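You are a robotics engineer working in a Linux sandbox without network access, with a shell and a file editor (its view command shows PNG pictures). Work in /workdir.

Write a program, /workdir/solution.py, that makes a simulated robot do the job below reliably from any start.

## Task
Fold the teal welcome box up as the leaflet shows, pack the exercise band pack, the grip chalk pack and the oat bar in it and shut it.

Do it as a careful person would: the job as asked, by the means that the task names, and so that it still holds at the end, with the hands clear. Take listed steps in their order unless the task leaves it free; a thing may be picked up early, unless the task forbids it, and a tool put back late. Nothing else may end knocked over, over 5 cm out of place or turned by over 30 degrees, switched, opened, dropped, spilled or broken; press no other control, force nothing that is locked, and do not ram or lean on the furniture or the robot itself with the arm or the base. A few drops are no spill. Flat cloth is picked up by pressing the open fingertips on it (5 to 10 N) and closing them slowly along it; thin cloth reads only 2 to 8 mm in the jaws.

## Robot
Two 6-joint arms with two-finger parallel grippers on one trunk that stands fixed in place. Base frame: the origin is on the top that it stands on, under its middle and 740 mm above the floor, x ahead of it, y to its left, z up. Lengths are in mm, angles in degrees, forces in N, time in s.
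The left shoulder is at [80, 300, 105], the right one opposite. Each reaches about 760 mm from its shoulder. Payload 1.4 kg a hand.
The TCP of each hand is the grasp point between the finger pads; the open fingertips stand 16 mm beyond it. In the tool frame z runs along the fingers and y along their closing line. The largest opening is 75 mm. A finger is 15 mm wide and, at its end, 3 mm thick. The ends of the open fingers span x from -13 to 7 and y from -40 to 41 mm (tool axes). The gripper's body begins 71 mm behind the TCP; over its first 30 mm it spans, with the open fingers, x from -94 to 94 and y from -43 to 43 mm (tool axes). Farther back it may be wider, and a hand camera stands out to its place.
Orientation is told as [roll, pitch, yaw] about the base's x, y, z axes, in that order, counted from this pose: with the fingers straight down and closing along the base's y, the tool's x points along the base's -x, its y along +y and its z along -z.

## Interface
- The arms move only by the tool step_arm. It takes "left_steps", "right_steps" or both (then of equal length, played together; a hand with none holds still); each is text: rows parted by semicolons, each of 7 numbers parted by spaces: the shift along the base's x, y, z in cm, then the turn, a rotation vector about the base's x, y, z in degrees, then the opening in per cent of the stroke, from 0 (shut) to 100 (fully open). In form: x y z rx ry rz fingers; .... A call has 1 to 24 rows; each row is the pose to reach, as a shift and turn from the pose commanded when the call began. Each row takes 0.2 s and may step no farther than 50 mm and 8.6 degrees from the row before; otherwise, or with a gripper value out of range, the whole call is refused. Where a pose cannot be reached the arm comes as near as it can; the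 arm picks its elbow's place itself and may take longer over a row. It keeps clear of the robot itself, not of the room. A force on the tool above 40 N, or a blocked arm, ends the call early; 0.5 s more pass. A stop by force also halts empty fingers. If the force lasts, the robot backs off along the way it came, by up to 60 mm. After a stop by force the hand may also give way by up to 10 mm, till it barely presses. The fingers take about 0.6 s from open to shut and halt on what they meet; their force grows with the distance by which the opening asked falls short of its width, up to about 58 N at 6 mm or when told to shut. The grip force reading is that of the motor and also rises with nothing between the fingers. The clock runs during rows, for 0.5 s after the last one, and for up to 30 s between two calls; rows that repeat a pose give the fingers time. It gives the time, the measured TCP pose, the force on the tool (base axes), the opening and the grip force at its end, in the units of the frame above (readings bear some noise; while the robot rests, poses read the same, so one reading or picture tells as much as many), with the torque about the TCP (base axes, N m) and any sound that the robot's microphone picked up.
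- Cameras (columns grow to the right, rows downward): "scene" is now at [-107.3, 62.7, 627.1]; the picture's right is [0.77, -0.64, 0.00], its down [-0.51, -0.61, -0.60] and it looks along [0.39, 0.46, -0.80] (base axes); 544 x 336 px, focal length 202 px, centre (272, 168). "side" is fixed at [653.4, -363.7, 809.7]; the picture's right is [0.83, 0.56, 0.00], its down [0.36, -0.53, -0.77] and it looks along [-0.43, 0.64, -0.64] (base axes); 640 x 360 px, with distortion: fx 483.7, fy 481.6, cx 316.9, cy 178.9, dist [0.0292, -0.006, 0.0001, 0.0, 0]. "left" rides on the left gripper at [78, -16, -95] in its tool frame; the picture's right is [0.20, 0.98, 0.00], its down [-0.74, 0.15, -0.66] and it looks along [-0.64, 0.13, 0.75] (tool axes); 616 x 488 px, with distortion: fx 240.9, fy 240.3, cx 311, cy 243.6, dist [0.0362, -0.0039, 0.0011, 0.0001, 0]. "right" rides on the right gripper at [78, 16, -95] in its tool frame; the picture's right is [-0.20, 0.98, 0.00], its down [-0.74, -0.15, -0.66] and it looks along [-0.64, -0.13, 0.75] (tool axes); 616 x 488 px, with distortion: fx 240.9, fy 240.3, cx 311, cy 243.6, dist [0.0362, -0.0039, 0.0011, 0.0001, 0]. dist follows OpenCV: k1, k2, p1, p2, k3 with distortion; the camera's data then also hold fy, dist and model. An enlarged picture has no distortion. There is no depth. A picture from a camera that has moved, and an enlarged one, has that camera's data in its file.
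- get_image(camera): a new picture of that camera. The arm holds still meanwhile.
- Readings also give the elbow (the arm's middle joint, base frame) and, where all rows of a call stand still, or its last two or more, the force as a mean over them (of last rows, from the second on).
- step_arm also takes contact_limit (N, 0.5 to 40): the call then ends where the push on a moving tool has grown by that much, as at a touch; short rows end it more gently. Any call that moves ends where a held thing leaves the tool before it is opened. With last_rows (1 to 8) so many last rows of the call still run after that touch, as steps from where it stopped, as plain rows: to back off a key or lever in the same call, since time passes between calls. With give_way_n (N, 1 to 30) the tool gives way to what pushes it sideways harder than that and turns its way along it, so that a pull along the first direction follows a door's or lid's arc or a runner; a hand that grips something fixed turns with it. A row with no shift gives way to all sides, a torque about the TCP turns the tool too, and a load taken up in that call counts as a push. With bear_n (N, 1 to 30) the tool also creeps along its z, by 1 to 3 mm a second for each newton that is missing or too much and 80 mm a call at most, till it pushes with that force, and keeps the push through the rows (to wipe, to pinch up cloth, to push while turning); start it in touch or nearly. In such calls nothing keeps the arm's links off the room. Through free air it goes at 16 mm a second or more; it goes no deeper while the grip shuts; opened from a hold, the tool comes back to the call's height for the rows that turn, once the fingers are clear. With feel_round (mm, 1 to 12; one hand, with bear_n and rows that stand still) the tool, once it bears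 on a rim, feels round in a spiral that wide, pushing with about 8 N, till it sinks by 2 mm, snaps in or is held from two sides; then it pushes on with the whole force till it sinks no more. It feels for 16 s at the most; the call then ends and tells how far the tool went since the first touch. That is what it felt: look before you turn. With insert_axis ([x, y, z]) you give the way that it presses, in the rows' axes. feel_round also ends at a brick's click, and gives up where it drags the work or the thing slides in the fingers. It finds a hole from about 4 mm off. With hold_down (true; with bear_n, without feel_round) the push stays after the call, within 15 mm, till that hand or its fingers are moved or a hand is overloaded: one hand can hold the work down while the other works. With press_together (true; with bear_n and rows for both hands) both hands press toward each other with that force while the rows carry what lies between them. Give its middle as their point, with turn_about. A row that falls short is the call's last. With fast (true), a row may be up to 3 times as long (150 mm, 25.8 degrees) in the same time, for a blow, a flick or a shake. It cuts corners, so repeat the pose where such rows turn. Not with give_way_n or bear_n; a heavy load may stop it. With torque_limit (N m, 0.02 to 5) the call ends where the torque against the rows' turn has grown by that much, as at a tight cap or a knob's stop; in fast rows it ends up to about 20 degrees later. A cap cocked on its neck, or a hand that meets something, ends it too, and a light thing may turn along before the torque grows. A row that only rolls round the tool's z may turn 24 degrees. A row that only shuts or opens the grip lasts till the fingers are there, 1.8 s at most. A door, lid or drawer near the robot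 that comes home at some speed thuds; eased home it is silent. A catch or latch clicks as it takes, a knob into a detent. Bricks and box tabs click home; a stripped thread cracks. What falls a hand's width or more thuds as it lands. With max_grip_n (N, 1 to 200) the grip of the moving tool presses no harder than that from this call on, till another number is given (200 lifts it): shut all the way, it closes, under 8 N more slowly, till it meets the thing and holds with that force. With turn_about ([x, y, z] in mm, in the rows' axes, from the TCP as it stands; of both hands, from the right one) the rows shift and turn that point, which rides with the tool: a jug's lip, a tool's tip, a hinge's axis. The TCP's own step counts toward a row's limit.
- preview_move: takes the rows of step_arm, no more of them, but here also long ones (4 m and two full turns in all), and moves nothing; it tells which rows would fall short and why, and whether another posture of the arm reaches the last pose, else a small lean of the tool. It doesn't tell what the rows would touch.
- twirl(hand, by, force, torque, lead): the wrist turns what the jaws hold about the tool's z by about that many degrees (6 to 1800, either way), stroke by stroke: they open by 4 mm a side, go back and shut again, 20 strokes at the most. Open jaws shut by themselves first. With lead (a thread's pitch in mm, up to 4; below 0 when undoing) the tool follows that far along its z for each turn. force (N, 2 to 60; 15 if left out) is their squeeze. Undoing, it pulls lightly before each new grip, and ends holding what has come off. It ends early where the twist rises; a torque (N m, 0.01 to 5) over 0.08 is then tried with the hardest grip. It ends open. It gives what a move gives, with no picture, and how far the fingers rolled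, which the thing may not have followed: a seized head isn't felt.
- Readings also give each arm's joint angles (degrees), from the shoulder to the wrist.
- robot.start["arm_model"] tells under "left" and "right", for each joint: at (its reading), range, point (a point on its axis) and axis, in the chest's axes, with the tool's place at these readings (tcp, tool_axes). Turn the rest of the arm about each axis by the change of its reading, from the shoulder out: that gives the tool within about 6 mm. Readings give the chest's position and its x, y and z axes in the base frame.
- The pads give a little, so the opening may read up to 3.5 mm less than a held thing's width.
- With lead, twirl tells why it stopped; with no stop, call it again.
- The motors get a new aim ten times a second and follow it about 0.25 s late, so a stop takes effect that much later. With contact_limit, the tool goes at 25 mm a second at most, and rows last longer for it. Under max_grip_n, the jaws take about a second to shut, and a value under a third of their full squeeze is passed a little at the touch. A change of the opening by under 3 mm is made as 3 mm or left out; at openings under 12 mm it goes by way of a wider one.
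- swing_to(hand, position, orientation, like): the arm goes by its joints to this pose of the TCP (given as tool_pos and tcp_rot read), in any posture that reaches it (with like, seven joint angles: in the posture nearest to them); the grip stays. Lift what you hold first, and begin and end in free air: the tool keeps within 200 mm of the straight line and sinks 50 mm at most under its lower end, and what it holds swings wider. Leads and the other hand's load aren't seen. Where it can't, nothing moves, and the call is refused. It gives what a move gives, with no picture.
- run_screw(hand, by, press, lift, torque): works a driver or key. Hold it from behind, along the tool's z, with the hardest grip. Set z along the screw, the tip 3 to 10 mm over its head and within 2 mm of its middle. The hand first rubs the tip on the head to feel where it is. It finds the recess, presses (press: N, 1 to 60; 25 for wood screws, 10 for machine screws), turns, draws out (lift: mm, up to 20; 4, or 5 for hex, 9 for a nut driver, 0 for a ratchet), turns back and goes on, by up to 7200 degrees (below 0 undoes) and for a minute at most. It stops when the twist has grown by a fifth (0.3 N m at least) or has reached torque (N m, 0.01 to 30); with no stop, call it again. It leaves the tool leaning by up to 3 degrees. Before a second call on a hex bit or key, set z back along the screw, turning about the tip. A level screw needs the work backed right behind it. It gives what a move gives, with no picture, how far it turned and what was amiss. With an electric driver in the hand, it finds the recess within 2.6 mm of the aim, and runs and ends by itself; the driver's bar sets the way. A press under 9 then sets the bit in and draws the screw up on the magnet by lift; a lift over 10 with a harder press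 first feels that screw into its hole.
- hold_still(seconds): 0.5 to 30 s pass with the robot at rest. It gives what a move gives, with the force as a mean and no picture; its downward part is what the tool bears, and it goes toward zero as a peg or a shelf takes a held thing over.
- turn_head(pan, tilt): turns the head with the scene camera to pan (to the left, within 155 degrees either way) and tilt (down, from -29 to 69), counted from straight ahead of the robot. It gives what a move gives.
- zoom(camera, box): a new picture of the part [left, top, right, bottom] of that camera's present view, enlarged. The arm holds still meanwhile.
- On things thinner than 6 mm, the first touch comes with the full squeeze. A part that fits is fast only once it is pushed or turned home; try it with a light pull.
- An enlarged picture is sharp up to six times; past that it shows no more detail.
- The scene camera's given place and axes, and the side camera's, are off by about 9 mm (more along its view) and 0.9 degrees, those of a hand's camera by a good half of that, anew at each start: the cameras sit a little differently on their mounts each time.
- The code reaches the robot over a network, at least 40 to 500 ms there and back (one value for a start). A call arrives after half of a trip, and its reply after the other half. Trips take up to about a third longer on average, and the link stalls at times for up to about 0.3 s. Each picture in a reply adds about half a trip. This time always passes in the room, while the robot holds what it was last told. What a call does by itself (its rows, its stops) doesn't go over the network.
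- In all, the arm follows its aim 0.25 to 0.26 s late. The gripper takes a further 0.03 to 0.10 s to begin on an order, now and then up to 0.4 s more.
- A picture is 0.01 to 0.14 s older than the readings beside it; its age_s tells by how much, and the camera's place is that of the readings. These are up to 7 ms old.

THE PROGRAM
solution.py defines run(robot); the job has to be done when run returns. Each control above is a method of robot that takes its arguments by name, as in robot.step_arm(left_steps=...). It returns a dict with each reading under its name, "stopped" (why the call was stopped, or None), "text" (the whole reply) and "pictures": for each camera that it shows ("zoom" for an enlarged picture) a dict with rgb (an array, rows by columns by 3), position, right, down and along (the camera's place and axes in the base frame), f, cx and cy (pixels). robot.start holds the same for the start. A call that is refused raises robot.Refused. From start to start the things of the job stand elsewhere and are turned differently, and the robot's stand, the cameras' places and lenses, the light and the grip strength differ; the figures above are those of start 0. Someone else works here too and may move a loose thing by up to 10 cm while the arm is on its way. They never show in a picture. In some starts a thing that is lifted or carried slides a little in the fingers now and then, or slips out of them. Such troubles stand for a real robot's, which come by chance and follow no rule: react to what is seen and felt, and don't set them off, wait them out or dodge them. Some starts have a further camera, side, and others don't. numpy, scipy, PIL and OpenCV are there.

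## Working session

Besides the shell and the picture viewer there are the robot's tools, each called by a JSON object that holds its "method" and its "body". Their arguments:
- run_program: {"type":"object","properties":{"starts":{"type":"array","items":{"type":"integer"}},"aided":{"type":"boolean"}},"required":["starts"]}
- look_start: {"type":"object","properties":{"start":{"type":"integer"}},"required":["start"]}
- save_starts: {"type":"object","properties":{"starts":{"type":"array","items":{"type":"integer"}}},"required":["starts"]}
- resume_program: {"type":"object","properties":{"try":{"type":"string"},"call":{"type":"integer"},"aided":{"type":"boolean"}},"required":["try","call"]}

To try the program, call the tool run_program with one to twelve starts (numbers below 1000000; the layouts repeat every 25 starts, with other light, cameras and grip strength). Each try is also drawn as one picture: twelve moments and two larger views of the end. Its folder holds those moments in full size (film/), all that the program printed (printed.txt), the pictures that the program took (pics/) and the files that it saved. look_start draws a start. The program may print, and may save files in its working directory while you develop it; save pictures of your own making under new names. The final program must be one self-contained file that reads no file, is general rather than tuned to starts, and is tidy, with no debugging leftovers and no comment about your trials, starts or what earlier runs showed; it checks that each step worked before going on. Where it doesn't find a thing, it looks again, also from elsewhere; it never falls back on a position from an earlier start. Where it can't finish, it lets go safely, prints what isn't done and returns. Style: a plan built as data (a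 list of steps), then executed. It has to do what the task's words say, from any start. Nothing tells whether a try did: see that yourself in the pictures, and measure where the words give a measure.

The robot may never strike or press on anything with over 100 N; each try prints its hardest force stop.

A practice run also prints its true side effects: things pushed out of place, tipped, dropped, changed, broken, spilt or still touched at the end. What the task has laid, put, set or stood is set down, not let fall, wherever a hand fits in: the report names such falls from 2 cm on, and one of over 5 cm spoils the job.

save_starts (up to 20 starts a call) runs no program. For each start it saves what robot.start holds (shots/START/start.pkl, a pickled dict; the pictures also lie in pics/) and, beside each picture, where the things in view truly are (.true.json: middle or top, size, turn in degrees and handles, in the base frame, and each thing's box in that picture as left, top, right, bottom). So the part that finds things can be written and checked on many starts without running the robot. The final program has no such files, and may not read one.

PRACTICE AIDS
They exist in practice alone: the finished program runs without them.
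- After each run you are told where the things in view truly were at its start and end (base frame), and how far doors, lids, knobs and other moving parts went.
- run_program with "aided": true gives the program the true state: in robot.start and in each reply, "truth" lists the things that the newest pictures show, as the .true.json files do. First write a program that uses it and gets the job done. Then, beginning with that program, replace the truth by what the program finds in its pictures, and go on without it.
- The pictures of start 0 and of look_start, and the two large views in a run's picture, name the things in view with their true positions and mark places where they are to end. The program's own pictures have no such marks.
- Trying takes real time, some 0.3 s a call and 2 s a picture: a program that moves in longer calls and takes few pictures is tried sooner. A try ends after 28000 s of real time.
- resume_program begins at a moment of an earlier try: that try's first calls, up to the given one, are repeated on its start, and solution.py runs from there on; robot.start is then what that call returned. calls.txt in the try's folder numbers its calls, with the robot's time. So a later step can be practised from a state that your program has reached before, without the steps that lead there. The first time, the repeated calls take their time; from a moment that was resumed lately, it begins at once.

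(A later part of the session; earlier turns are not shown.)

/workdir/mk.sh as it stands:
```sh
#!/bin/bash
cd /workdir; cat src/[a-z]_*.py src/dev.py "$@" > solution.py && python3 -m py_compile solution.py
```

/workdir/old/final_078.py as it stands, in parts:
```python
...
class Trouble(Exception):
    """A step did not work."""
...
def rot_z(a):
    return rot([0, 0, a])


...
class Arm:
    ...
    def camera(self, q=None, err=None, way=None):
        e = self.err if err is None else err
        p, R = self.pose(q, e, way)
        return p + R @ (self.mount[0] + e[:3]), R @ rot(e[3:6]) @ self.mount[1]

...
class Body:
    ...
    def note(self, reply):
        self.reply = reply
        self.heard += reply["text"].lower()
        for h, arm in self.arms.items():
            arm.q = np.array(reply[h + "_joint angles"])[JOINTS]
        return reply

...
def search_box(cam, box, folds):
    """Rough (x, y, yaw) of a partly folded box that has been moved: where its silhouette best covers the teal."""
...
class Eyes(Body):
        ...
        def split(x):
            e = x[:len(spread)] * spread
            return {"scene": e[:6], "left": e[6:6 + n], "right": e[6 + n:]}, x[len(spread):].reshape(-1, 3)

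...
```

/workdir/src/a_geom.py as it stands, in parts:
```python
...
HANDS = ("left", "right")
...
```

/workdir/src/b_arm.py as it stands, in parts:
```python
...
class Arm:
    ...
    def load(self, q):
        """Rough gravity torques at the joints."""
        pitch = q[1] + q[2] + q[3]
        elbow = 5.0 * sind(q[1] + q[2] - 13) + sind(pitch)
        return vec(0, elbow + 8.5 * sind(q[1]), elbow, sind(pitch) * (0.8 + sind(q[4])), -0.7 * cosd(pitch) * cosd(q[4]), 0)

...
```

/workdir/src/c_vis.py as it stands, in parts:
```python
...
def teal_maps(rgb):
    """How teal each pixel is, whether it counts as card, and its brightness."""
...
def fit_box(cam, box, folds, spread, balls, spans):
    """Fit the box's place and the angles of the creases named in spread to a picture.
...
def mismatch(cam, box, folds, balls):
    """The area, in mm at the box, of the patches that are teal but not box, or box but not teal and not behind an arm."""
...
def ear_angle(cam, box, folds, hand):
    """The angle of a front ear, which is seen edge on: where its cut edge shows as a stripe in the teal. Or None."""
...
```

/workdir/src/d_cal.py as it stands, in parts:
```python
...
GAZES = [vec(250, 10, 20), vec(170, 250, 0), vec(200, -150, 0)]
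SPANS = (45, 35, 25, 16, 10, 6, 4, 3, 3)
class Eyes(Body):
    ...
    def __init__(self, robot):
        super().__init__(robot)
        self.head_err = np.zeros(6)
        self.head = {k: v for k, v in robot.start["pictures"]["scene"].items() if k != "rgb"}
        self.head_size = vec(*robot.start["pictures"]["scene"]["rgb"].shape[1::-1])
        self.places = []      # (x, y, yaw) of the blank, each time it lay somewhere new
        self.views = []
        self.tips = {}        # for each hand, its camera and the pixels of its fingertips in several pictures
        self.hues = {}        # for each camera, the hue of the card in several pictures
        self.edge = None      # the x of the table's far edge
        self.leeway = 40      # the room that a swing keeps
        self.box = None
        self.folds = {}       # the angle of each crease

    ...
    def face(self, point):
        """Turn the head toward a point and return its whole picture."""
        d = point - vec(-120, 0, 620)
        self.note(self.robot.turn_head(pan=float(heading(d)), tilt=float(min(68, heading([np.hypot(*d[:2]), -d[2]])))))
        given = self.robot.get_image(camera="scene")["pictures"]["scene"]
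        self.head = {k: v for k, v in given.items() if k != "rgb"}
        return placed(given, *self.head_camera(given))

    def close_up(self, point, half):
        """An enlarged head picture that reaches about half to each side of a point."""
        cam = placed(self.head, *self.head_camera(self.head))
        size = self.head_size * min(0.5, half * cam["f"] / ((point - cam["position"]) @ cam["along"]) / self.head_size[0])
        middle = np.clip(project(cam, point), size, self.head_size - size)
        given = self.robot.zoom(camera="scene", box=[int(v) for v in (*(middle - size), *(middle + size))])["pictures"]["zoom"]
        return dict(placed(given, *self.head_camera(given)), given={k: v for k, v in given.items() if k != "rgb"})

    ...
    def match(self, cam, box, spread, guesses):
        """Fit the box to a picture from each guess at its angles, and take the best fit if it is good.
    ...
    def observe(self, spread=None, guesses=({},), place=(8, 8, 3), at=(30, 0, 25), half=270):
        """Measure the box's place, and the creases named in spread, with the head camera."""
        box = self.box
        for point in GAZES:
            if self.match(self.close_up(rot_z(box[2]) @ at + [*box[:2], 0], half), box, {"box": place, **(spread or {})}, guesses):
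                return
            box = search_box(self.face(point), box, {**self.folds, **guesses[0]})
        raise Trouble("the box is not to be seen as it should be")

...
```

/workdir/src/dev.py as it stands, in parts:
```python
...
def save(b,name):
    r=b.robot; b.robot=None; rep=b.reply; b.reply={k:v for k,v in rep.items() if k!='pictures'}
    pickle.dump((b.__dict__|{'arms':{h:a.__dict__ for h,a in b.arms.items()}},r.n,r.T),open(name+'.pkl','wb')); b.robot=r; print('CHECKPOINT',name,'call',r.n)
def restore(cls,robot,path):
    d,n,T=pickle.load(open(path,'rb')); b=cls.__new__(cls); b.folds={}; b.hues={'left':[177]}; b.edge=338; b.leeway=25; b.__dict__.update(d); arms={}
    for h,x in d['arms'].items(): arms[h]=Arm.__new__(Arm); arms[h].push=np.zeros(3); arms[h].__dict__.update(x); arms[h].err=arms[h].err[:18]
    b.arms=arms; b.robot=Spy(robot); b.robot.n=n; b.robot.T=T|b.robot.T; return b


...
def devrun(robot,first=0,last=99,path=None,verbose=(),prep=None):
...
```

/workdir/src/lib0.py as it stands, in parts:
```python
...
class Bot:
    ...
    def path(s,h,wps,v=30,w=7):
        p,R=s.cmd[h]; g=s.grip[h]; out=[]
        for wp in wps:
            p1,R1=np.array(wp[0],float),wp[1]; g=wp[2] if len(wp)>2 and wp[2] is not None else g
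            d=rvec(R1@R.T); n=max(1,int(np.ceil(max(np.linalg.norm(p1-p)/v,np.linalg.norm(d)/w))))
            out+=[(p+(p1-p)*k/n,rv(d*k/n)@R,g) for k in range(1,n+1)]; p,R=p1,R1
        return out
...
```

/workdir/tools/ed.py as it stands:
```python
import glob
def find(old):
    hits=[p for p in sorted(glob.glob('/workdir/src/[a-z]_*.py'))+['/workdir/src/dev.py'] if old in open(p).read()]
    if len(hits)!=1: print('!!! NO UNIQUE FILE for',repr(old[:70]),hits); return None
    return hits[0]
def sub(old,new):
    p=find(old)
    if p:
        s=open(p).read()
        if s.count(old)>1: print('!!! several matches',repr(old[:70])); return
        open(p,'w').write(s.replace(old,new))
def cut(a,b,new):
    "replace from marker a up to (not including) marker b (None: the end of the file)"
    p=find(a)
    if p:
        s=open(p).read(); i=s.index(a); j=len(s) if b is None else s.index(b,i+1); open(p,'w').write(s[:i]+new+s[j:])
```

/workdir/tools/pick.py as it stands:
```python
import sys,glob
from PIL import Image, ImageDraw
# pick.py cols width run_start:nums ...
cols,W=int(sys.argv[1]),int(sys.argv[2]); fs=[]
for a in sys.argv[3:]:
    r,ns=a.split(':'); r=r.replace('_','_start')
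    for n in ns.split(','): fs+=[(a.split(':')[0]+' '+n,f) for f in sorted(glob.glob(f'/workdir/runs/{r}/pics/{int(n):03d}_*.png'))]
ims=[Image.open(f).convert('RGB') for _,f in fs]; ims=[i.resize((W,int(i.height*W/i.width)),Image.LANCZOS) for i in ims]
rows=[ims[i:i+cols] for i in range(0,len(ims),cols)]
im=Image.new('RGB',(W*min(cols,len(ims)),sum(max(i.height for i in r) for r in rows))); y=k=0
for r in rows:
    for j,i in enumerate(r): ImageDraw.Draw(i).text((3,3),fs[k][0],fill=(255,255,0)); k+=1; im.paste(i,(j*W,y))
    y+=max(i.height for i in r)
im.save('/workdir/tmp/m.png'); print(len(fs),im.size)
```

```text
truly, parts that move: teal welcome box right front ear turns from 90 (shut) to 0 (open) degrees: -0 at the start, -8 to 155.6 on the way, 89.9 at the end; teal welcome box right inner wall turns from 90 (shut) to 0 (open) degrees: 0 at the start, 0 to 107.4 on the way, 90.7 at the end; teal welcome box right wall top turns from 90 (shut) to 0 (open) degrees: 0 at the start, 0 to 98.2 on the way, 88.6 at the end; teal welcome box right outer wall turns from 90 (shut) to 0 (open) degrees: -0 at the start, -0 to 90.5 on the way, 89.5 at the end; teal welcome box front wall turns from 90 (shut) to 0 (open) degrees: 0 at the start, 0 to 140.3 on the way, 89.3 at the end; teal welcome box right back ear turns from 90 (shut) to 0 (open) degrees: 0 at the start, 0 to 158.3 on the way, 90 at the end; teal welcome box back wall turns from 90 (shut) to 0 (open) degrees: -0 at the start, -0.1 to 132 on the way, 91.1 at the end; teal welcome box left front ear turns from 90 (shut) to 0 (open) degrees: -0 at the start, -8 to 156.6 on the way, 89.5 at the end
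The box is folded, packed and shut.

start 87: the program ran to its end; ended at 1329 s after 570 calls; force stops 0; side effects: none; picture: runs/078_start87/film.png
truly, at the start (base frame, mm): teal welcome box middle [199.0, 216.0, 2.0], turned 103.0 degrees; exercise band pack middle [18.0, 498.0, 17.0], turned 106.0 degrees; teal welcome box inside top [195.0, 215.0, 3.0], turned 103.0 degrees; grip chalk pack middle [105.0, 517.0, 17.0], turned 103.0 degrees; oat bar middle [188.0, 536.0, 16.0], turned 99.0 degrees; teal welcome box front wall middle [280.0, 235.0, 2.0], turned to 0.0 degrees (shut 90.0, open 0.0); teal welcome box right front ear middle [253.0, 341.0, 2.0], turned to -0.0 degrees (shut 90.0, open 0.0); teal welcome box left front ear middle [304.0, 129.0, 2.0], turned to -0.0 degrees (shut 90.0, open 0.0); teal welcome box right outer wall middle [172.0, 330.0, 2.0], turned to -0.0 degrees (shut 90.0, open 0.0); teal welcome box right wall top middle [164.0, 362.0, 2.0], turned to 0.0 degrees (shut 90.0, open 0.0); teal welcome box left outer wall middle [227.0, 102.0, 2.0], turned to -0.0 degrees (shut 90.0, open 0.0); teal welcome box right inner wall middle [157.0, 393.0, 2.0], turned to 0.0 degrees (shut 90.0, open 0.0); teal welcome box left wall top middle [234.0, 70.0, 2.0], turned to 0.0 degrees (shut 90.0, open 0.0); teal welcome box back wall middle [118.0, 197.0, 2.0], turned to -0.0 degrees (shut 90.0, open 0.0); teal welcome box left inner wall middle [242.0, 39.0, 2.0], turned to 0.0 degrees (shut 90.0, open 0.0); teal welcome box right back ear middle [95.0, 302.0, 2.0], turned to 0.0 degrees (shut 90.0, open 0.0)
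truly, at the end (base frame, mm): teal welcome box middle [250.0, -4.0, 2.0], turned -90.0 degrees; exercise band pack middle [253.0, -3.0, 12.0], turned -90.0 degrees; teal welcome box inside top [254.0, -4.0, 3.0], turned -90.0 degrees; grip chalk pack middle [251.0, 0.0, 29.0], turned -90.0 degrees; oat bar middle [250.0, -2.0, 45.0], turned -90.0 degrees; welcome box board middle [110.0, 518.0, 4.0], turned 103.0 degrees; teal welcome box right wall top middle [250.0, -89.0, 60.0], turned to 88.6 degrees (shut 90.0, open 0.0); teal welcome box right outer wall middle [250.0, -93.0, 31.0], turned to 89.5 degrees (shut 90.0, open 0.0); teal welcome box left wall top middle [250.0, 81.0, 60.0], turned to 88.6 degrees (shut 90.0, open 0.0); teal welcome box left outer wall middle [250.0, 84.0, 31.0], turned to 89.5 degrees (shut 90.0, open 0.0); teal welcome box right front ear middle [220.0, -89.0, 29.0], turned to 89.6 degrees (shut 90.0, open 0.0); teal welcome box left front ear middle [220.0, 81.0, 29.0], turned to 89.5 degrees (shut 90.0, open 0.0); teal welcome box right inner wall middle [250.0, -86.0, 31.0], turned to 90.7 degrees (shut 90.0, open 0.0); teal welcome box right back ear middle [280.0, -89.0, 29.0], turned to 89.7 degrees (shut 90.0, open 0.0); teal welcome box left inner wall middle [250.0, 77.0, 31.0], turned to 90.7 degrees (shut 90.0, open 0.0); teal welcome box left back ear middle [280.0, 81.0, 29.0], turned to 89.5 degrees (shut 90.0, open 0.0)
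truly, parts that move: teal welcome box front wall turns from 90 (shut) to 0 (open) degrees: 0 at the start, 0 to 140.5 on the way, 89.2 at the end; teal welcome box right front ear turns from 90 (shut) to 0 (open) degrees: -0 at the start, -8.3 to 157.8 on the way, 89.6 at the end; teal welcome box left front ear turns from 90 (shut) to 0 (open) degrees: -0 at the start, -8.3 to 155 on the way, 89.5 at the end; teal welcome box right outer wall turns from 90 (shut) to 0 (open) degrees: -0 at the start, -0 to 90.5 on the way, 89.5 at the end; teal welcome box right wall top turns from 90 (shut) to 0 (open) degrees: 0 at the start, -0.1 to 98.2 on the way, 88.6 at the end; teal welcome box left outer wall turns from 90 (shut) to 0 (open) degrees: -0 at the start, -0.6 to 90.6 on the way, 89.5 at the end; teal welcome box right inner wall turns from 90 (shut) to 0 (open) degrees: 0 at the start, 0 to 108 on the way, 90.7 at the end; teal welcome box left wall top turns from 90 (shut) to 0 (open) degrees: 0 at the start, 0 to 95 on the way, 88.6 at the end
The box is folded, packed and shut.
```

```bash
cd /workdir
cat > tools/ends.py <<'EOF'
import sys,glob
from PIL import Image, ImageDraw
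ds=sorted(glob.glob('/workdir/runs/%s_start*'%sys.argv[1])); W,H=300,240
im=Image.new('RGB',(6*W,2*H*((len(ds)+5)//6)))
for k,d in enumerate(ds):
    a=Image.open(sorted(glob.glob(d+'/film/11_*.png'))[0]).convert('RGB').crop((240,140,420,290)).resize((W,H),Image.LANCZOS)
    b=Image.open(sorted(glob.glob(d+'/pics/*_left.png'))[-1]).convert('RGB').crop((130,20,490,308)).resize((W,H),Image.LANCZOS)
    ImageDraw.Draw(a).text((3,3),d.split('start')[-1],fill=(255,255,0))
    im.paste(a,(k%6*W,k//6*2*H)); im.paste(b,(k%6*W,k//6*2*H+H))
im.save('/workdir/tmp/m.png')
EOF
python3 tools/ends.py 078
```

```text
(no output)
```

View /workdir/tmp/m.png

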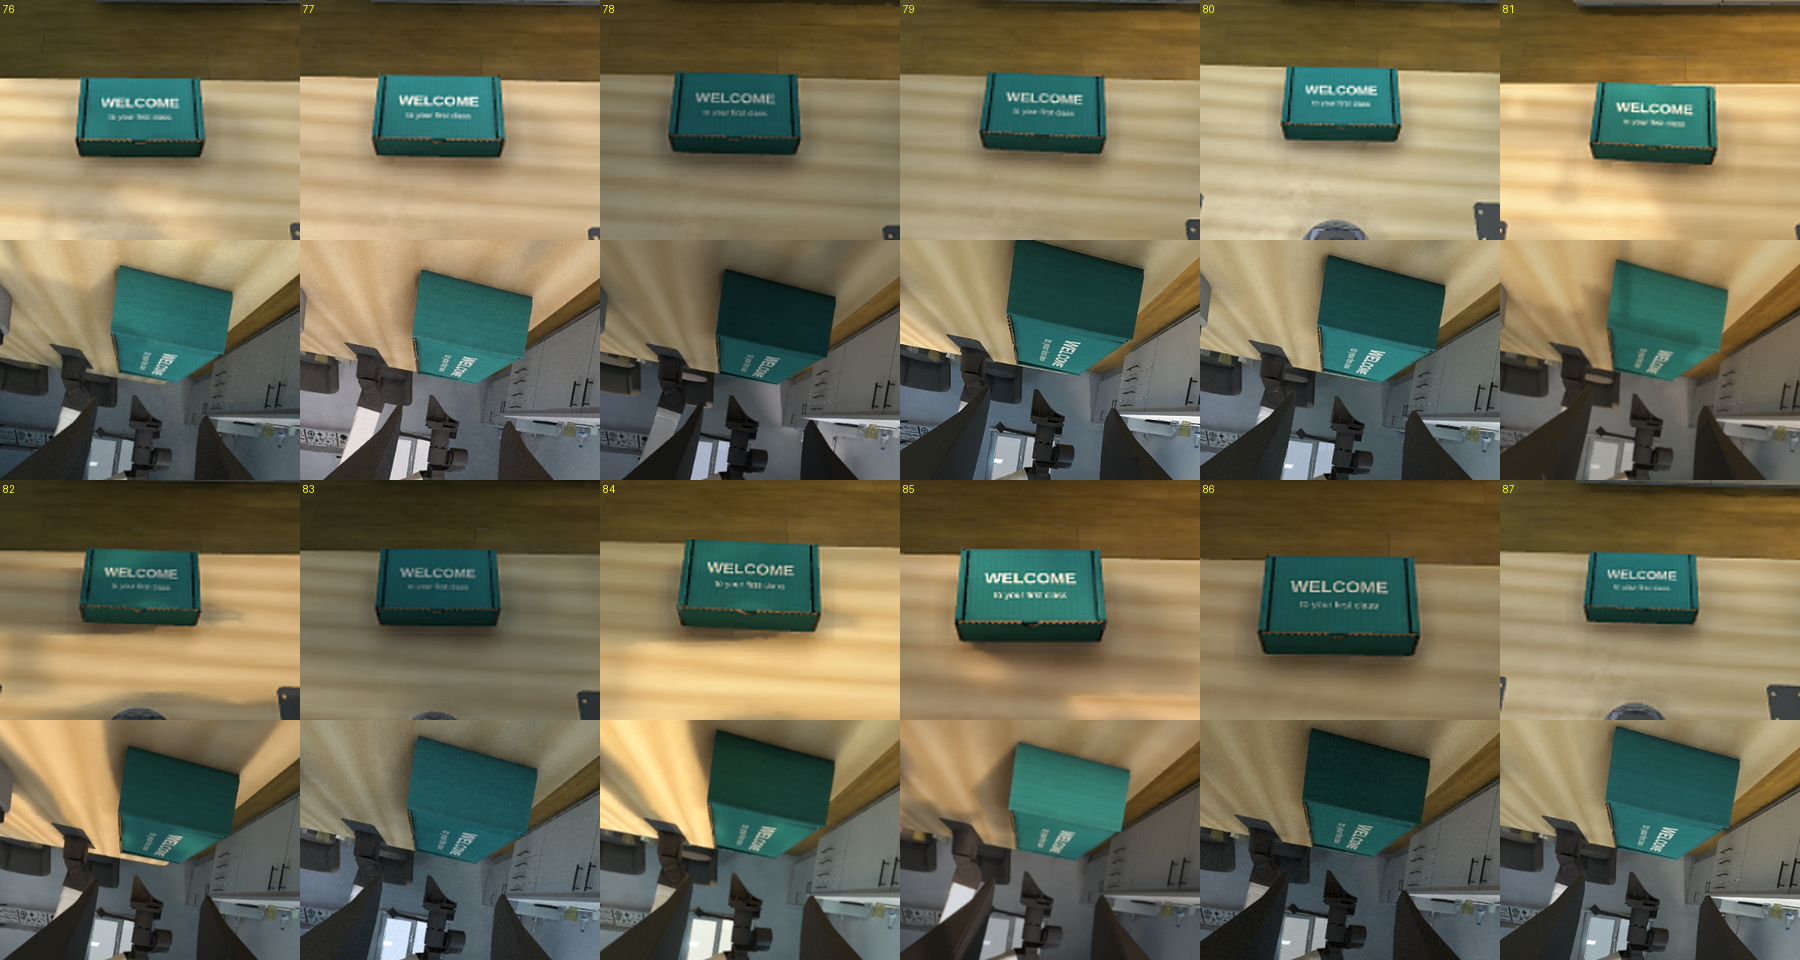

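```bash
cd /workdir && head -3 runs/078_start84/calls.txt | cut -c1-250; for s in 77 79 81 84; do echo == $s; grep -n -i "stop\|reach" runs/078_start$s/calls.txt | cut -c1-200 | head; done; ls runs/078_start84/pics | grep png | awk -F_ '$1>480' | tr '\n' ' '; echo; ls runs/078_start81/pics | grep png | awk -F_ '$1>400 && $1<500' | tr '\n' ' '
```

```text
1 3.5 s step_arm
2 5.5 s turn_head
3 5.8 s get_image
== 77
== 79
== 81
== 84
487_left.png 493_zoom.png 504_left.png 505_zoom.png 509_left.png 511_left.png 517_left.png 522_zoom.png 524_left.png 526_left.png 530_left.png 536_zoom.png 546_left.png 549_zoom.png 557_zoom.png 574_zoom.png 576_scene.png 577_zoom.png 580_zoom.png 583_zoom.png 591_zoom.png 599_zoom.png 614_zoom.png 617_zoom.png 625_zoom.png 642_zoom.png 658_zoom.png 665_zoom.png 690_left.png 698_zoom.png 719_left.png 
421_zoom.png 433_zoom.png 441_zoom.png 442_zoom.png 444_left.png 446_left.png 451_left.png 457_zoom.png 468_left.png 469_zoom.png 473_left.png 475_left.png 478_left.png 485_zoom.png 488_left.png 499_zoom.png 
```

```bash
cd /workdir && python3 tools/pick.py 5 380 078_84:549,557,574,576,577,580,583,591,599,614,658,665,690,698,719
```

```text
15 (1900, 769)
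```

View /workdir/tmp/m.png

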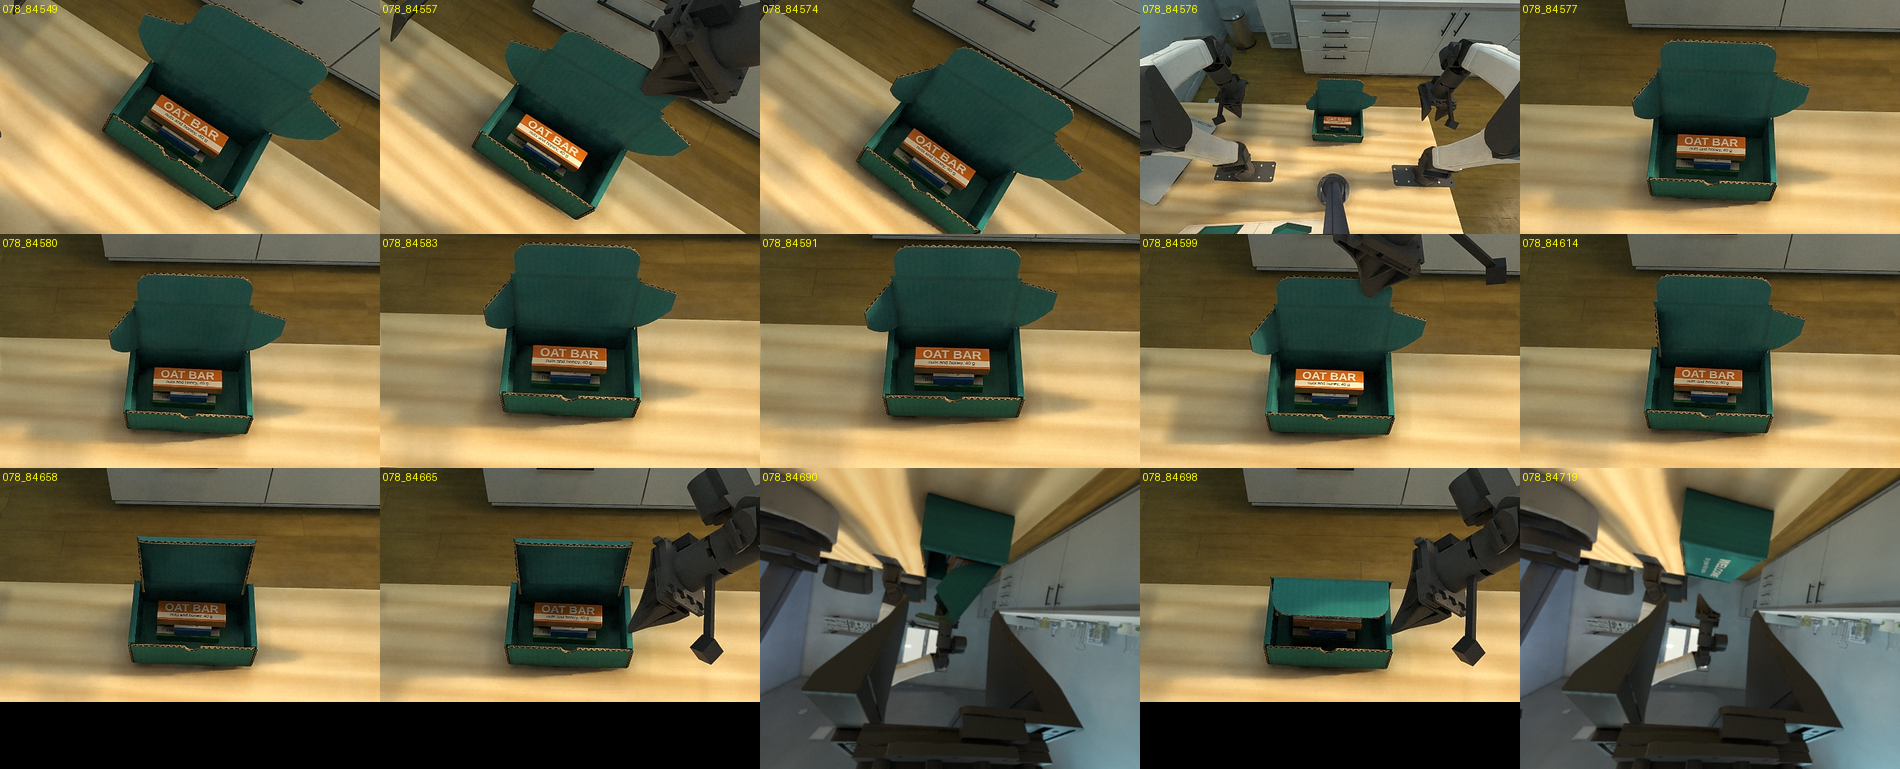

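```bash
cd /workdir && for d in runs/078_start* runs/075_start*; do echo -n "$(basename $d): "; ls $d/pics | grep scene.png | sed 's/_scene.png//' | awk '$1+0>150' | tr '\n' ' '; echo; done; ls runs/078_start84/pics | grep png | awk -F_ '$1>100 && $1<490' | sed 's/.png//' | tr '\n' ' '
```

```text
078_start76: 160 
078_start77: 152 
078_start78: 157 
078_start79: 154 
078_start80: 
078_start81: 153 164 
078_start82: 
078_start83: 155 158 169 
078_start84: 153 164 294 297 576 
078_start85: 160 
078_start86: 176 179 190 
078_start87: 151 162 
075_start64: 151 162 
075_start65: 153 
075_start66: 151 162 173 
075_start67: 
075_start68: 165 168 179 190 
075_start69: 151 162 
075_start70: 154 
075_start71: 156 159 170 
075_start72: 152 155 166 
075_start73: 154 
075_start74: 151 162 
075_start75: 159 
102_scene 103_zoom 105_right 106_zoom 109_right 110_zoom 112_right 113_zoom 116_right 117_zoom 119_right 120_zoom 122_right 123_zoom 126_right 127_zoom 129_right 130_zoom 132_right 133_zoom 136_right 137_zoom 139_right 140_zoom 144_right 145_zoom 150_scene 151_zoom 153_scene 154_zoom 164_scene 165_zoom 186_zoom 210_zoom 222_zoom 223_zoom 233_zoom 241_zoom 253_zoom 269_zoom 270_zoom 271_zoom 280_zoom 292_zoom 294_scene 295_zoom 297_scene 298_zoom 314_zoom 315_zoom 316_zoom 321_zoom 339_zoom 370_zoom 383_zoom 388_zoom 425_zoom 436_zoom 445_zoom 446_zoom 448_left 450_left 456_left 463_zoom 474_left 475_zoom 478_left 480_left 487_left 
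```

```bash
cd /workdir && python3 tools/pick.py 5 380 078_84:270,271,280,292,294,295,297,298,314,316
```

```text
10 (1900, 468)
```

View /workdir/tmp/m.png

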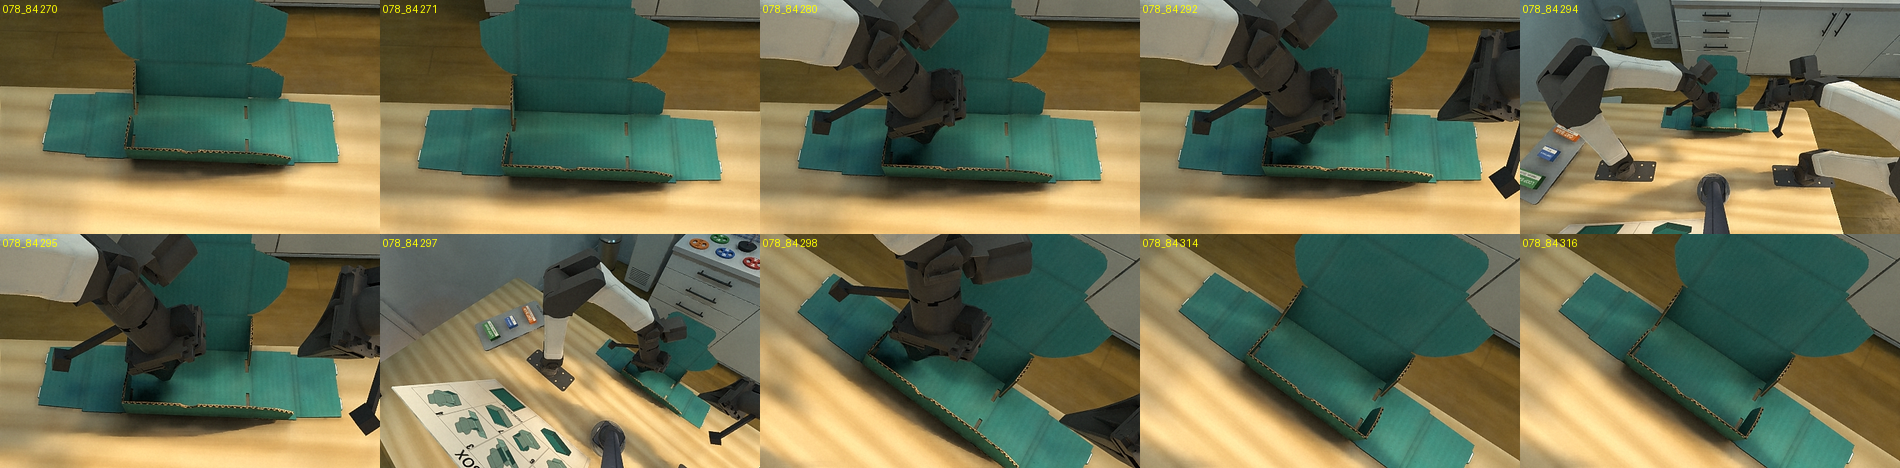

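```bash
cd /workdir && cat > tmp/t1.py <<'EOF'
from off import *
ims=[]
for n in (271,292,295):
    rgb=np.array(Image.open('/workdir/runs/078_start84/pics/%d_zoom.png'%n).convert('RGB'))
    r,g,b=cv2.split(cv2.GaussianBlur(rgb.astype(np.float32),(0,0),0.7)); total=r+g+b+12; teal=(g+b)/2-r
    share=2*teal/total*(((b-g)/total<0.2)&((g-b)/total<0.13)); counts=np.histogram(share,np.linspace(.16,.28,7))[0]
    m=(g>r*1.15)&(b>r*0.95)&(g>40)
    print(n,rgb.shape,counts,0.17+0.02*np.nonzero(counts<=1.6*counts.min())[0].max(),'share pct',np.percentile((2*teal/total)[m],[2,10,50,90]).round(2),'g-b',np.percentile(((g-b)/total)[m],[50,90,98]).round(3))
    card=teal_maps(rgb)[1]
    im=rgb.copy(); im[card>0]=(im[card>0]*0.4+np.array([255,0,255])*0.6).astype(np.uint8); ims.append(cv2.resize(im,(620,383)))
np.set_printoptions(precision=3)
Image.fromarray(np.hstack(ims)).save('/workdir/tmp/m.png')
EOF
sed -i '1a np.set_printoptions(precision=3)' tmp/t1.py; ./py tmp/t1.py
```

```text
271 (336, 544, 3) [317 423 622 796 833 603] 0.19 share pct [0.17 0.31 0.39 0.44] g-b [0.046 0.071 0.121]
292 (336, 544, 3) [403 476 635 866 900 591] 0.27 share pct [0.14 0.27 0.39 0.45] g-b [0.046 0.069 0.126]
295 (336, 544, 3) [380 517 721 928 851 589] 0.27 share pct [0.14 0.27 0.39 0.45] g-b [0.046 0.068 0.125]
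```

View /workdir/tmp/m.png

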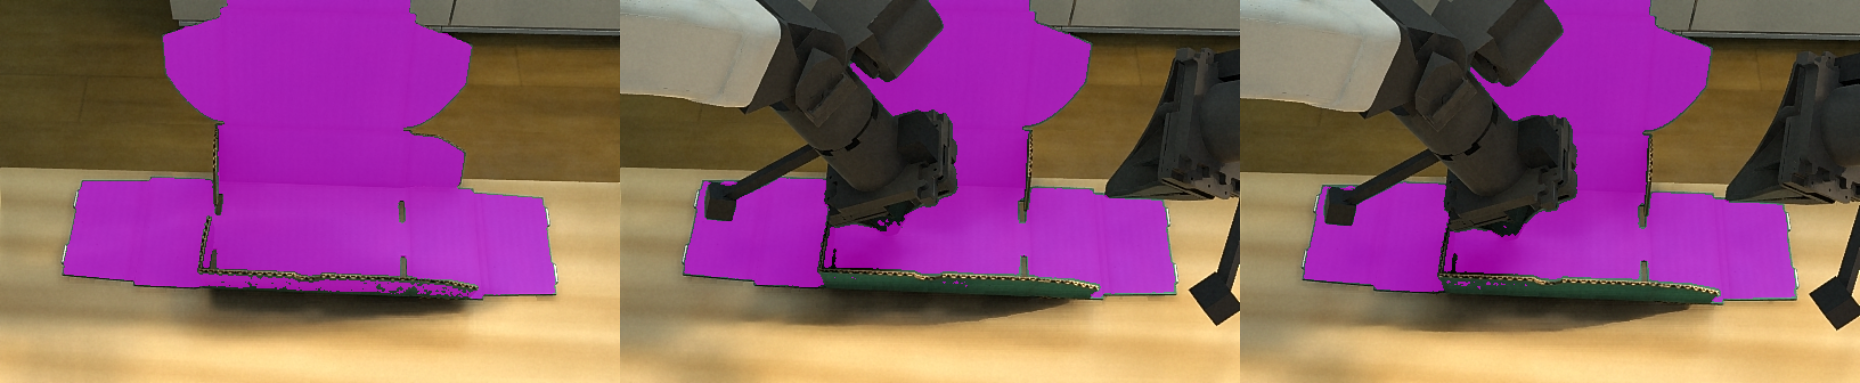

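```bash
cd /workdir && cat > tmp/t2.py <<'EOF'
import glob,cv2,numpy as np,os
from PIL import Image
rows=[]
seen=set()
for d in sorted(glob.glob('/workdir/runs/06[6-9]_start*')+glob.glob('/workdir/runs/07*_start*')):
    s=d.split('start')[-1]
    fs=[f for f in sorted(glob.glob(d+'/pics/*_zoom.png')) if int(os.path.basename(f)[:3])>180]
    if s in seen or len(fs)<20: continue
    seen.add(s); M=[];V=[];C=[]
    for f in fs[::2]:
        rgb=np.array(Image.open(f).convert('RGB'))
        r,g,b=cv2.split(cv2.GaussianBlur(rgb.astype(np.float32),(0,0),0.7)); total=r+g+b+12; teal=(g+b)/2-r
        share=2*teal/total*(((b-g)/total<0.2)&((g-b)/total<0.13)); counts=np.histogram(share,np.linspace(.16,.28,7))[0]
        V.append(0.17+0.02*np.nonzero(counts<=1.6*counts.min())[0].max()); M.append(np.median(share[share>0.28])); C.append(np.histogram(share,np.linspace(.12,.32,11))[0])
    rows.append((np.median(M),s,min(V),np.median(V),max(V),np.max(C,0)))
for r in sorted(rows): print('%.2f s%s valley %.2f %.2f %.2f'%r[:5],*['%5d'%(c) for c in r[5]])
EOF
python3 tmp/t2.py | awk 'NR<=22 || NR%3==0'
```

```text
0.35 s37 valley 0.17 0.19 0.25   424   659   786  1006  1303  2599  3004  4180  8386 11222
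0.36 s21 valley 0.19 0.21 0.27   275   297   351   407   488   622  1199  3285  7049 12126
0.38 s84 valley 0.19 0.21 0.27   461   455   444   517   721   928  1145  1676  3902  7281
0.38 s30 valley 0.19 0.21 0.27   329   361   402   550   742   908   911  2028  5063  6771
0.38 s29 valley 0.21 0.25 0.27   547   348   410   433   478   648   799  1065  1681  4010
0.38 s65 valley 0.21 0.24 0.27   354   352   360   363   437   590   725  1113  1762  2394
0.39 s56 valley 0.19 0.23 0.25   334   317   372   356   380   499   646  1174  3134  6904
0.39 s36 valley 0.19 0.25 0.27   401   308   330   379   474   530   792  1146  1965  5070
0.39 s72 valley 0.23 0.25 0.27   392   328   306   313   343   389   406   479   855  2339
0.39 s81 valley 0.19 0.23 0.27   363   369   329   405   536   640   919  1099  1540  3756
0.39 s75 valley 0.21 0.25 0.27   390   359   400   332   349   398   461   585   784  1922
0.39 s61 valley 0.23 0.25 0.27   328   242   246   258   265   279   309   353   448   641
0.40 s48 valley 0.21 0.27 0.27   385   349   371   358   383   449   797  1694  1590  1863
0.40 s28 valley 0.21 0.23 0.27   347   313   302   334   424   471   808   975  1277  1691
0.40 s46 valley 0.21 0.25 0.27   508   440   354   389   450   450   512   619   894  1261
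0.40 s85 valley 0.23 0.25 0.27   625   485   340   394   442   487   729   927  1159  1676
0.40 s27 valley 0.23 0.25 0.27   395   389   427   431   498   532   600   719   965  2456
0.41 s16 valley 0.21 0.23 0.27   513   573   394   417   471   680   968   991  1284  3192
0.41 s20 valley 0.23 0.25 0.27   944   661   392   370   377   515   657   928  1165  1143
0.41 s77 valley 0.25 0.27 0.27   710   404   341   363   340   378   496   485   650   906
0.41 s42 valley 0.21 0.25 0.27   373   426   383   313   269   303   370   434   512   664
0.41 s68 valley 0.21 0.25 0.27   453   327   316   304   323   358   393   466   554   989
0.41 s87 valley 0.23 0.27 0.27   401   432   365   338   346   353   442   470   571   791
0.42 s79 valley 0.21 0.27 0.27   767   675   552   384   381   344   357   410   534   652
0.42 s82 valley 0.21 0.23 0.27   630   561   584   517   447   529   683  1138  2697  5729
0.42 s71 valley 0.23 0.27 0.27   580   395   343   375   361   367   385   427   528   604
0.43 s22 valley 0.21 0.27 0.27   352   344   283   348   359   379   424   448   531   673
0.43 s47 valley 0.25 0.27 0.27   703   573   433   365   377   433   392   399   511   594
0.44 s64 valley 0.27 0.27 0.27   972   617   444   381   360   337   357   428   486   559
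0.44 s41 valley 0.23 0.27 0.27  1334   700   524   428   346   326   366   416   455   534
0.45 s57 valley 0.25 0.27 0.27   628   367   362   350   358   365   363   396   458   543
0.45 s76 valley 0.25 0.27 0.27  1291   940   722   540   496   419   411   427   600   906
0.45 s40 valley 0.27 0.27 0.27  1916  1013   730   391   363   385   382   430   515   496
0.46 s74 valley 0.21 0.27 0.27  1305  1086   666   340   362   342   372   380   464   534
0.47 s60 valley 0.19 0.27 0.27  2021  1342  1213   613   403   404   415   425   454   434
0.47 s59 valley 0.25 0.27 0.27  1950  1651   847   675   412   412   368   406   446   471
0.48 s13 valley 0.27 0.27 0.27  4624   933   750   589   438   358   356   386   402   421
0.51 s70 valley 0.27 0.27 0.27  8825  4257  2671  1432   823   565   426   373   415   400
```

```bash
cd /workdir && cat > tmp/t3.py <<'EOF'
import glob,cv2,numpy as np,os,collections
from PIL import Image
from multiprocessing import Pool
def one(d):
    out=[]
    for f in sorted(glob.glob(d+'/pics/*.png')):
        n=int(os.path.basename(f)[:3]); kind=f.split('_')[-1][:-4]
        if n==0 or (kind=='zoom' and n<150) or (kind=='left' and 380<n and f!=sorted(glob.glob(d+'/pics/*_left.png'))[-1]): continue
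        rgb=np.array(Image.open(f).convert('RGB'))
        r,g,b=cv2.split(cv2.GaussianBlur(rgb.astype(np.float32),(0,0),0.7)); total=r+g+b+12; teal=(g+b)/2-r
        share=2*teal/total*(((b-g)/total<0.2)&((g-b)/total<0.13)); counts=np.histogram(share,np.linspace(.16,.28,7))[0]
        v=0.17+0.02*np.nonzero(counts<=1.6*counts.min())[0].max()
        m=np.median(share[share>0.28]) if (share>0.28).any() else 0
        w=min(v,max(0.19,0.8*m-0.095))
        out.append((kind,f[13:],v,w,m,(share>v).sum(),(share>w).sum()))
    return out
ds=sorted(glob.glob('/workdir/runs/07[158]_start*'))
with Pool(2) as p: rows=[r for o in p.map(one,ds) for r in o]
for kind in ('scene','zoom','left','right'):
    R=[r for r in rows if r[0]==kind]; g=np.array([r[6]/max(r[5],1) for r in R])
    print(kind,len(R),'changed',sum(r[3]<r[2]-0.005 for r in R),'growth pct',np.percentile(g,[50,90,99,100]).round(2))
    for r in sorted(R,key=lambda r:-r[6]/max(r[5],1))[:4]: print('   %s v%.2f w%.2f m%.2f %d %d'%r[1:])
EOF
python3 tmp/t3.py
```

```text
scene 319 changed 286 growth pct [1.02 1.05 1.08 1.09]
   /078_start82/pics/085_scene.png v0.27 w0.20 m0.37 8888 9692
   /078_start82/pics/036_scene.png v0.27 w0.20 m0.37 8896 9690
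   /078_start82/pics/088_scene.png v0.27 w0.20 m0.37 8899 9691
   /078_start82/pics/134_scene.png v0.27 w0.20 m0.37 8905 9660
zoom 1423 changed 875 growth pct [1.   1.01 1.03 1.05]
   /078_start85/pics/490_zoom.png v0.27 w0.21 m0.38 16368 17201
   /078_start82/pics/444_zoom.png v0.27 w0.21 m0.38 17042 17870
   /078_start82/pics/470_zoom.png v0.27 w0.21 m0.38 17440 18280
   /078_start81/pics/469_zoom.png v0.25 w0.20 m0.37 17305 18087
left 468 changed 396 growth pct [1.01 1.02 1.1  1.14]
   /075_start67/pics/050_left.png v0.27 w0.21 m0.38 75624 86406
   /078_start85/pics/069_left.png v0.27 w0.21 m0.38 75153 84481
   /078_start84/pics/071_left.png v0.27 w0.21 m0.38 62108 69236
   /078_start82/pics/054_left.png v0.27 w0.20 m0.37 64993 72418
right 432 changed 393 growth pct [1.01 1.02 1.19 1.35]
   /075_start67/pics/120_right.png v0.27 w0.21 m0.38 61766 83590
   /078_start82/pics/115_right.png v0.27 w0.19 m0.36 68443 91256
   /078_start85/pics/129_right.png v0.27 w0.21 m0.38 63606 83871
   /071_start46/pics/133_right.png v0.27 w0.22 m0.39 67674 84750
```

```bash
cd /workdir && cat > tmp/t4.py <<'EOF'
import cv2,numpy as np
from PIL import Image
ims=[]
for f in ('075_start67/pics/120_right','078_start82/pics/115_right','075_start67/pics/050_left','078_start82/pics/085_scene'):
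    rgb=np.array(Image.open('/workdir/runs/'+f+'.png').convert('RGB'))
    r,g,b=cv2.split(cv2.GaussianBlur(rgb.astype(np.float32),(0,0),0.7)); total=r+g+b+12; teal=(g+b)/2-r
    share=2*teal/total*(((b-g)/total<0.2)&((g-b)/total<0.13)); counts=np.histogram(share,np.linspace(.16,.28,7))[0]
    v=0.17+0.02*np.nonzero(counts<=1.6*counts.min())[0].max(); w=min(v,max(0.19,0.8*np.median(share[share>0.28])-0.095))
    im=rgb.copy(); im[(share>w)&(share<=v)]=(255,0,255); ims.append(cv2.resize(im,(int(300*im.shape[1]/im.shape[0]),300)))
Image.fromarray(np.hstack(ims)).save('/workdir/tmp/m.png')
EOF
python3 tmp/t4.py
cat > tmp/t5.py <<'EOF'
from off import *
import os,random
from multiprocessing import Pool
old=teal_maps
def new(rgb):
    r, g, b = cv2.split(cv2.GaussianBlur(rgb.astype(np.float32), (0, 0), 0.7))
    total, teal = r + g + b + 12, (g + b) / 2 - r
    share = 2 * teal / total * (((b - g) / total < 0.2) & ((g - b) / total < 0.13))
    counts = np.histogram(share, np.linspace(0.16, 0.28, 7))[0]
    valley = 0.17 + 0.02 * np.nonzero(counts <= 1.6 * counts.min())[0].max()
    valley = min(valley, max(0.19, 0.8 * np.median(share[share > 0.28]) - 0.095))
    return teal, (share > valley).astype(np.float32), total / 3
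def one(f):
    global teal_maps
    cam,box0,folds,spread,guesses,balls,T,fresh=pickle.load(open(f,'rb')); out=[]
    if np.array_equal(old(cam['rgb'])[1],new(cam['rgb'])[1]): return None
    for fn in (old,new):
        teal_maps=fn
        fits=[fit_box(cam,box0,{**folds,**g},spread,balls,SPANS[2:]) for g in guesses]
        sc=[1.85*a-0.85*d-mismatch(cam,p,fo,balls)/30 for p,fo,a,d in fits]; sc[0]+=8
        p,fo,a,d=fits[np.argmax(sc)]
        ear=[ear_angle(cam,p,fo,h) for h in HANDS if h+' front ear' in spread]
        out.append((p,[fo[n] for n in list(spread)[1:]],a/d,ear))
    return f[14:],out,list(spread)[1:]
fs=[f for s in ('077_start72','077_start27','068_start37','068_start30','068_start29','068_start36','068_start28') for f in sorted(glob.glob('/workdir/runs/%s/obs*.pkl'%s))]
with Pool(2) as p: R=[r for r in p.map(one,fs) if r]
print(len(fs),len(R))
print('agree old',np.percentile([r[1][0][2] for r in R],[0,2,10,50]).round(2).tolist(),'new',np.percentile([r[1][1][2] for r in R],[0,2,10,50]).round(2).tolist())
print('dpos',np.percentile([np.abs(r[1][0][0]-r[1][1][0]) for r in R],[50,90,100],axis=0).round(2).tolist())
for f,(a,b),names in R:
    if (len(a[1]) and np.abs(np.array(a[1])-b[1]).max()>4) or np.abs(a[0]-b[0]).max()>1.2 or a[3]!=b[3]: print(f,(a[0]-b[0]).round(1),names,np.round(a[1]),np.round(b[1]),'%.2f %.2f'%(a[2],b[2]),a[3],b[3])
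EOF
time ./py tmp/t5.py
```

```text
253 188
agree old [0.47, 0.7, 0.76, 0.88] new [0.47, 0.7, 0.76, 0.88]
dpos [[0.0, 0.0, 0.0], [0.0, 0.0, 0.0], [0.0, 0.0, 0.0]]
real	4m34.037s
user	8m46.787s
sys	0m0.505s
```

View /workdir/tmp/m.png

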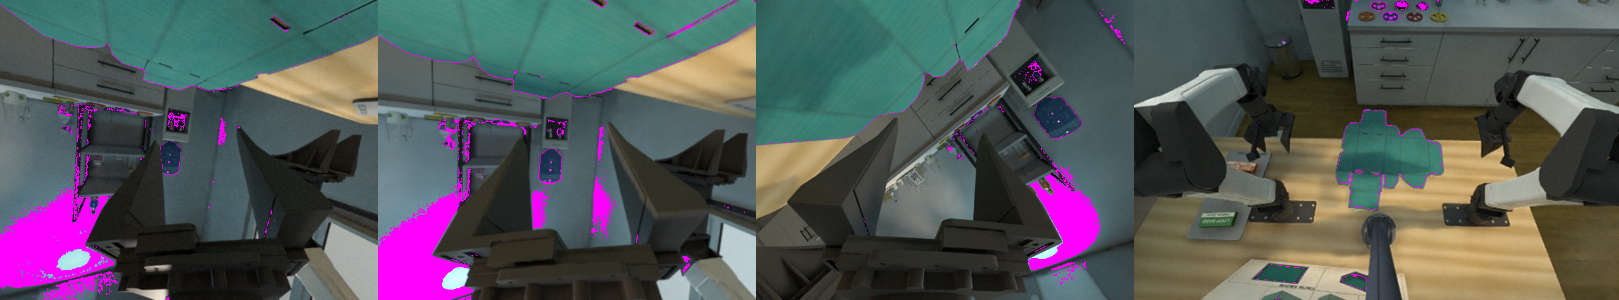

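```bash
cd /workdir && cat > tmp/e6.py <<'EOF'
from ed import *
sub('''        self.note(self.robot.turn_head(pan=''','''        self.gaze = point
        self.note(self.robot.turn_head(pan=''')
sub('''        self.places = []      # (x''','''        self.gaze = None      # the point that the head faces
        self.places = []      # (x''')
cut('''        """Measure the box's place, and the creases named in spread, with the head camera."""''','''        raise Trouble("the box is not to be seen as it should be")''','''        """Measure the box's place, and the creases named in spread, with the head camera. It is truest at the first gaze."""
        def fits(box):
            return self.match(self.close_up(rot_z(box[2]) @ at + [*box[:2], 0], half), box, {"box": place, **(spread or {})}, guesses)

        if self.gaze is not GAZES[0]:
            self.face(GAZES[0])
        if fits(self.box):
            return
        for point in GAZES:
            if fits(search_box(self.face(point), self.box, {**self.folds, **guesses[0]})):
                return
''')
sub("b.folds={}; b.hues=","b.folds={}; b.gaze=None; b.hues=")
EOF
./py tmp/e6.py; sed -n '/def observe/,/def postures/p' src/d_cal.py; cat > exp/full2.py <<'EOF'
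def run(robot):
    devrun(robot, verbose=(12,15))
EOF
./mk.sh exp/full2.py
```

```text
    def observe(self, spread=None, guesses=({},), place=(8, 8, 3), at=(30, 0, 25), half=270):
        """Measure the box's place, and the creases named in spread, with the head camera. It is truest at the first gaze."""
        def fits(box):
            return self.match(self.close_up(rot_z(box[2]) @ at + [*box[:2], 0], half), box, {"box": place, **(spread or {})}, guesses)

        if self.gaze is not GAZES[0]:
            self.face(GAZES[0])
        if fits(self.box):
            return
        for point in GAZES:
            if fits(search_box(self.face(point), self.box, {**self.folds, **guesses[0]})):
                return
        raise Trouble("the box is not to be seen as it should be")

    def postures(self, hand, count):
```

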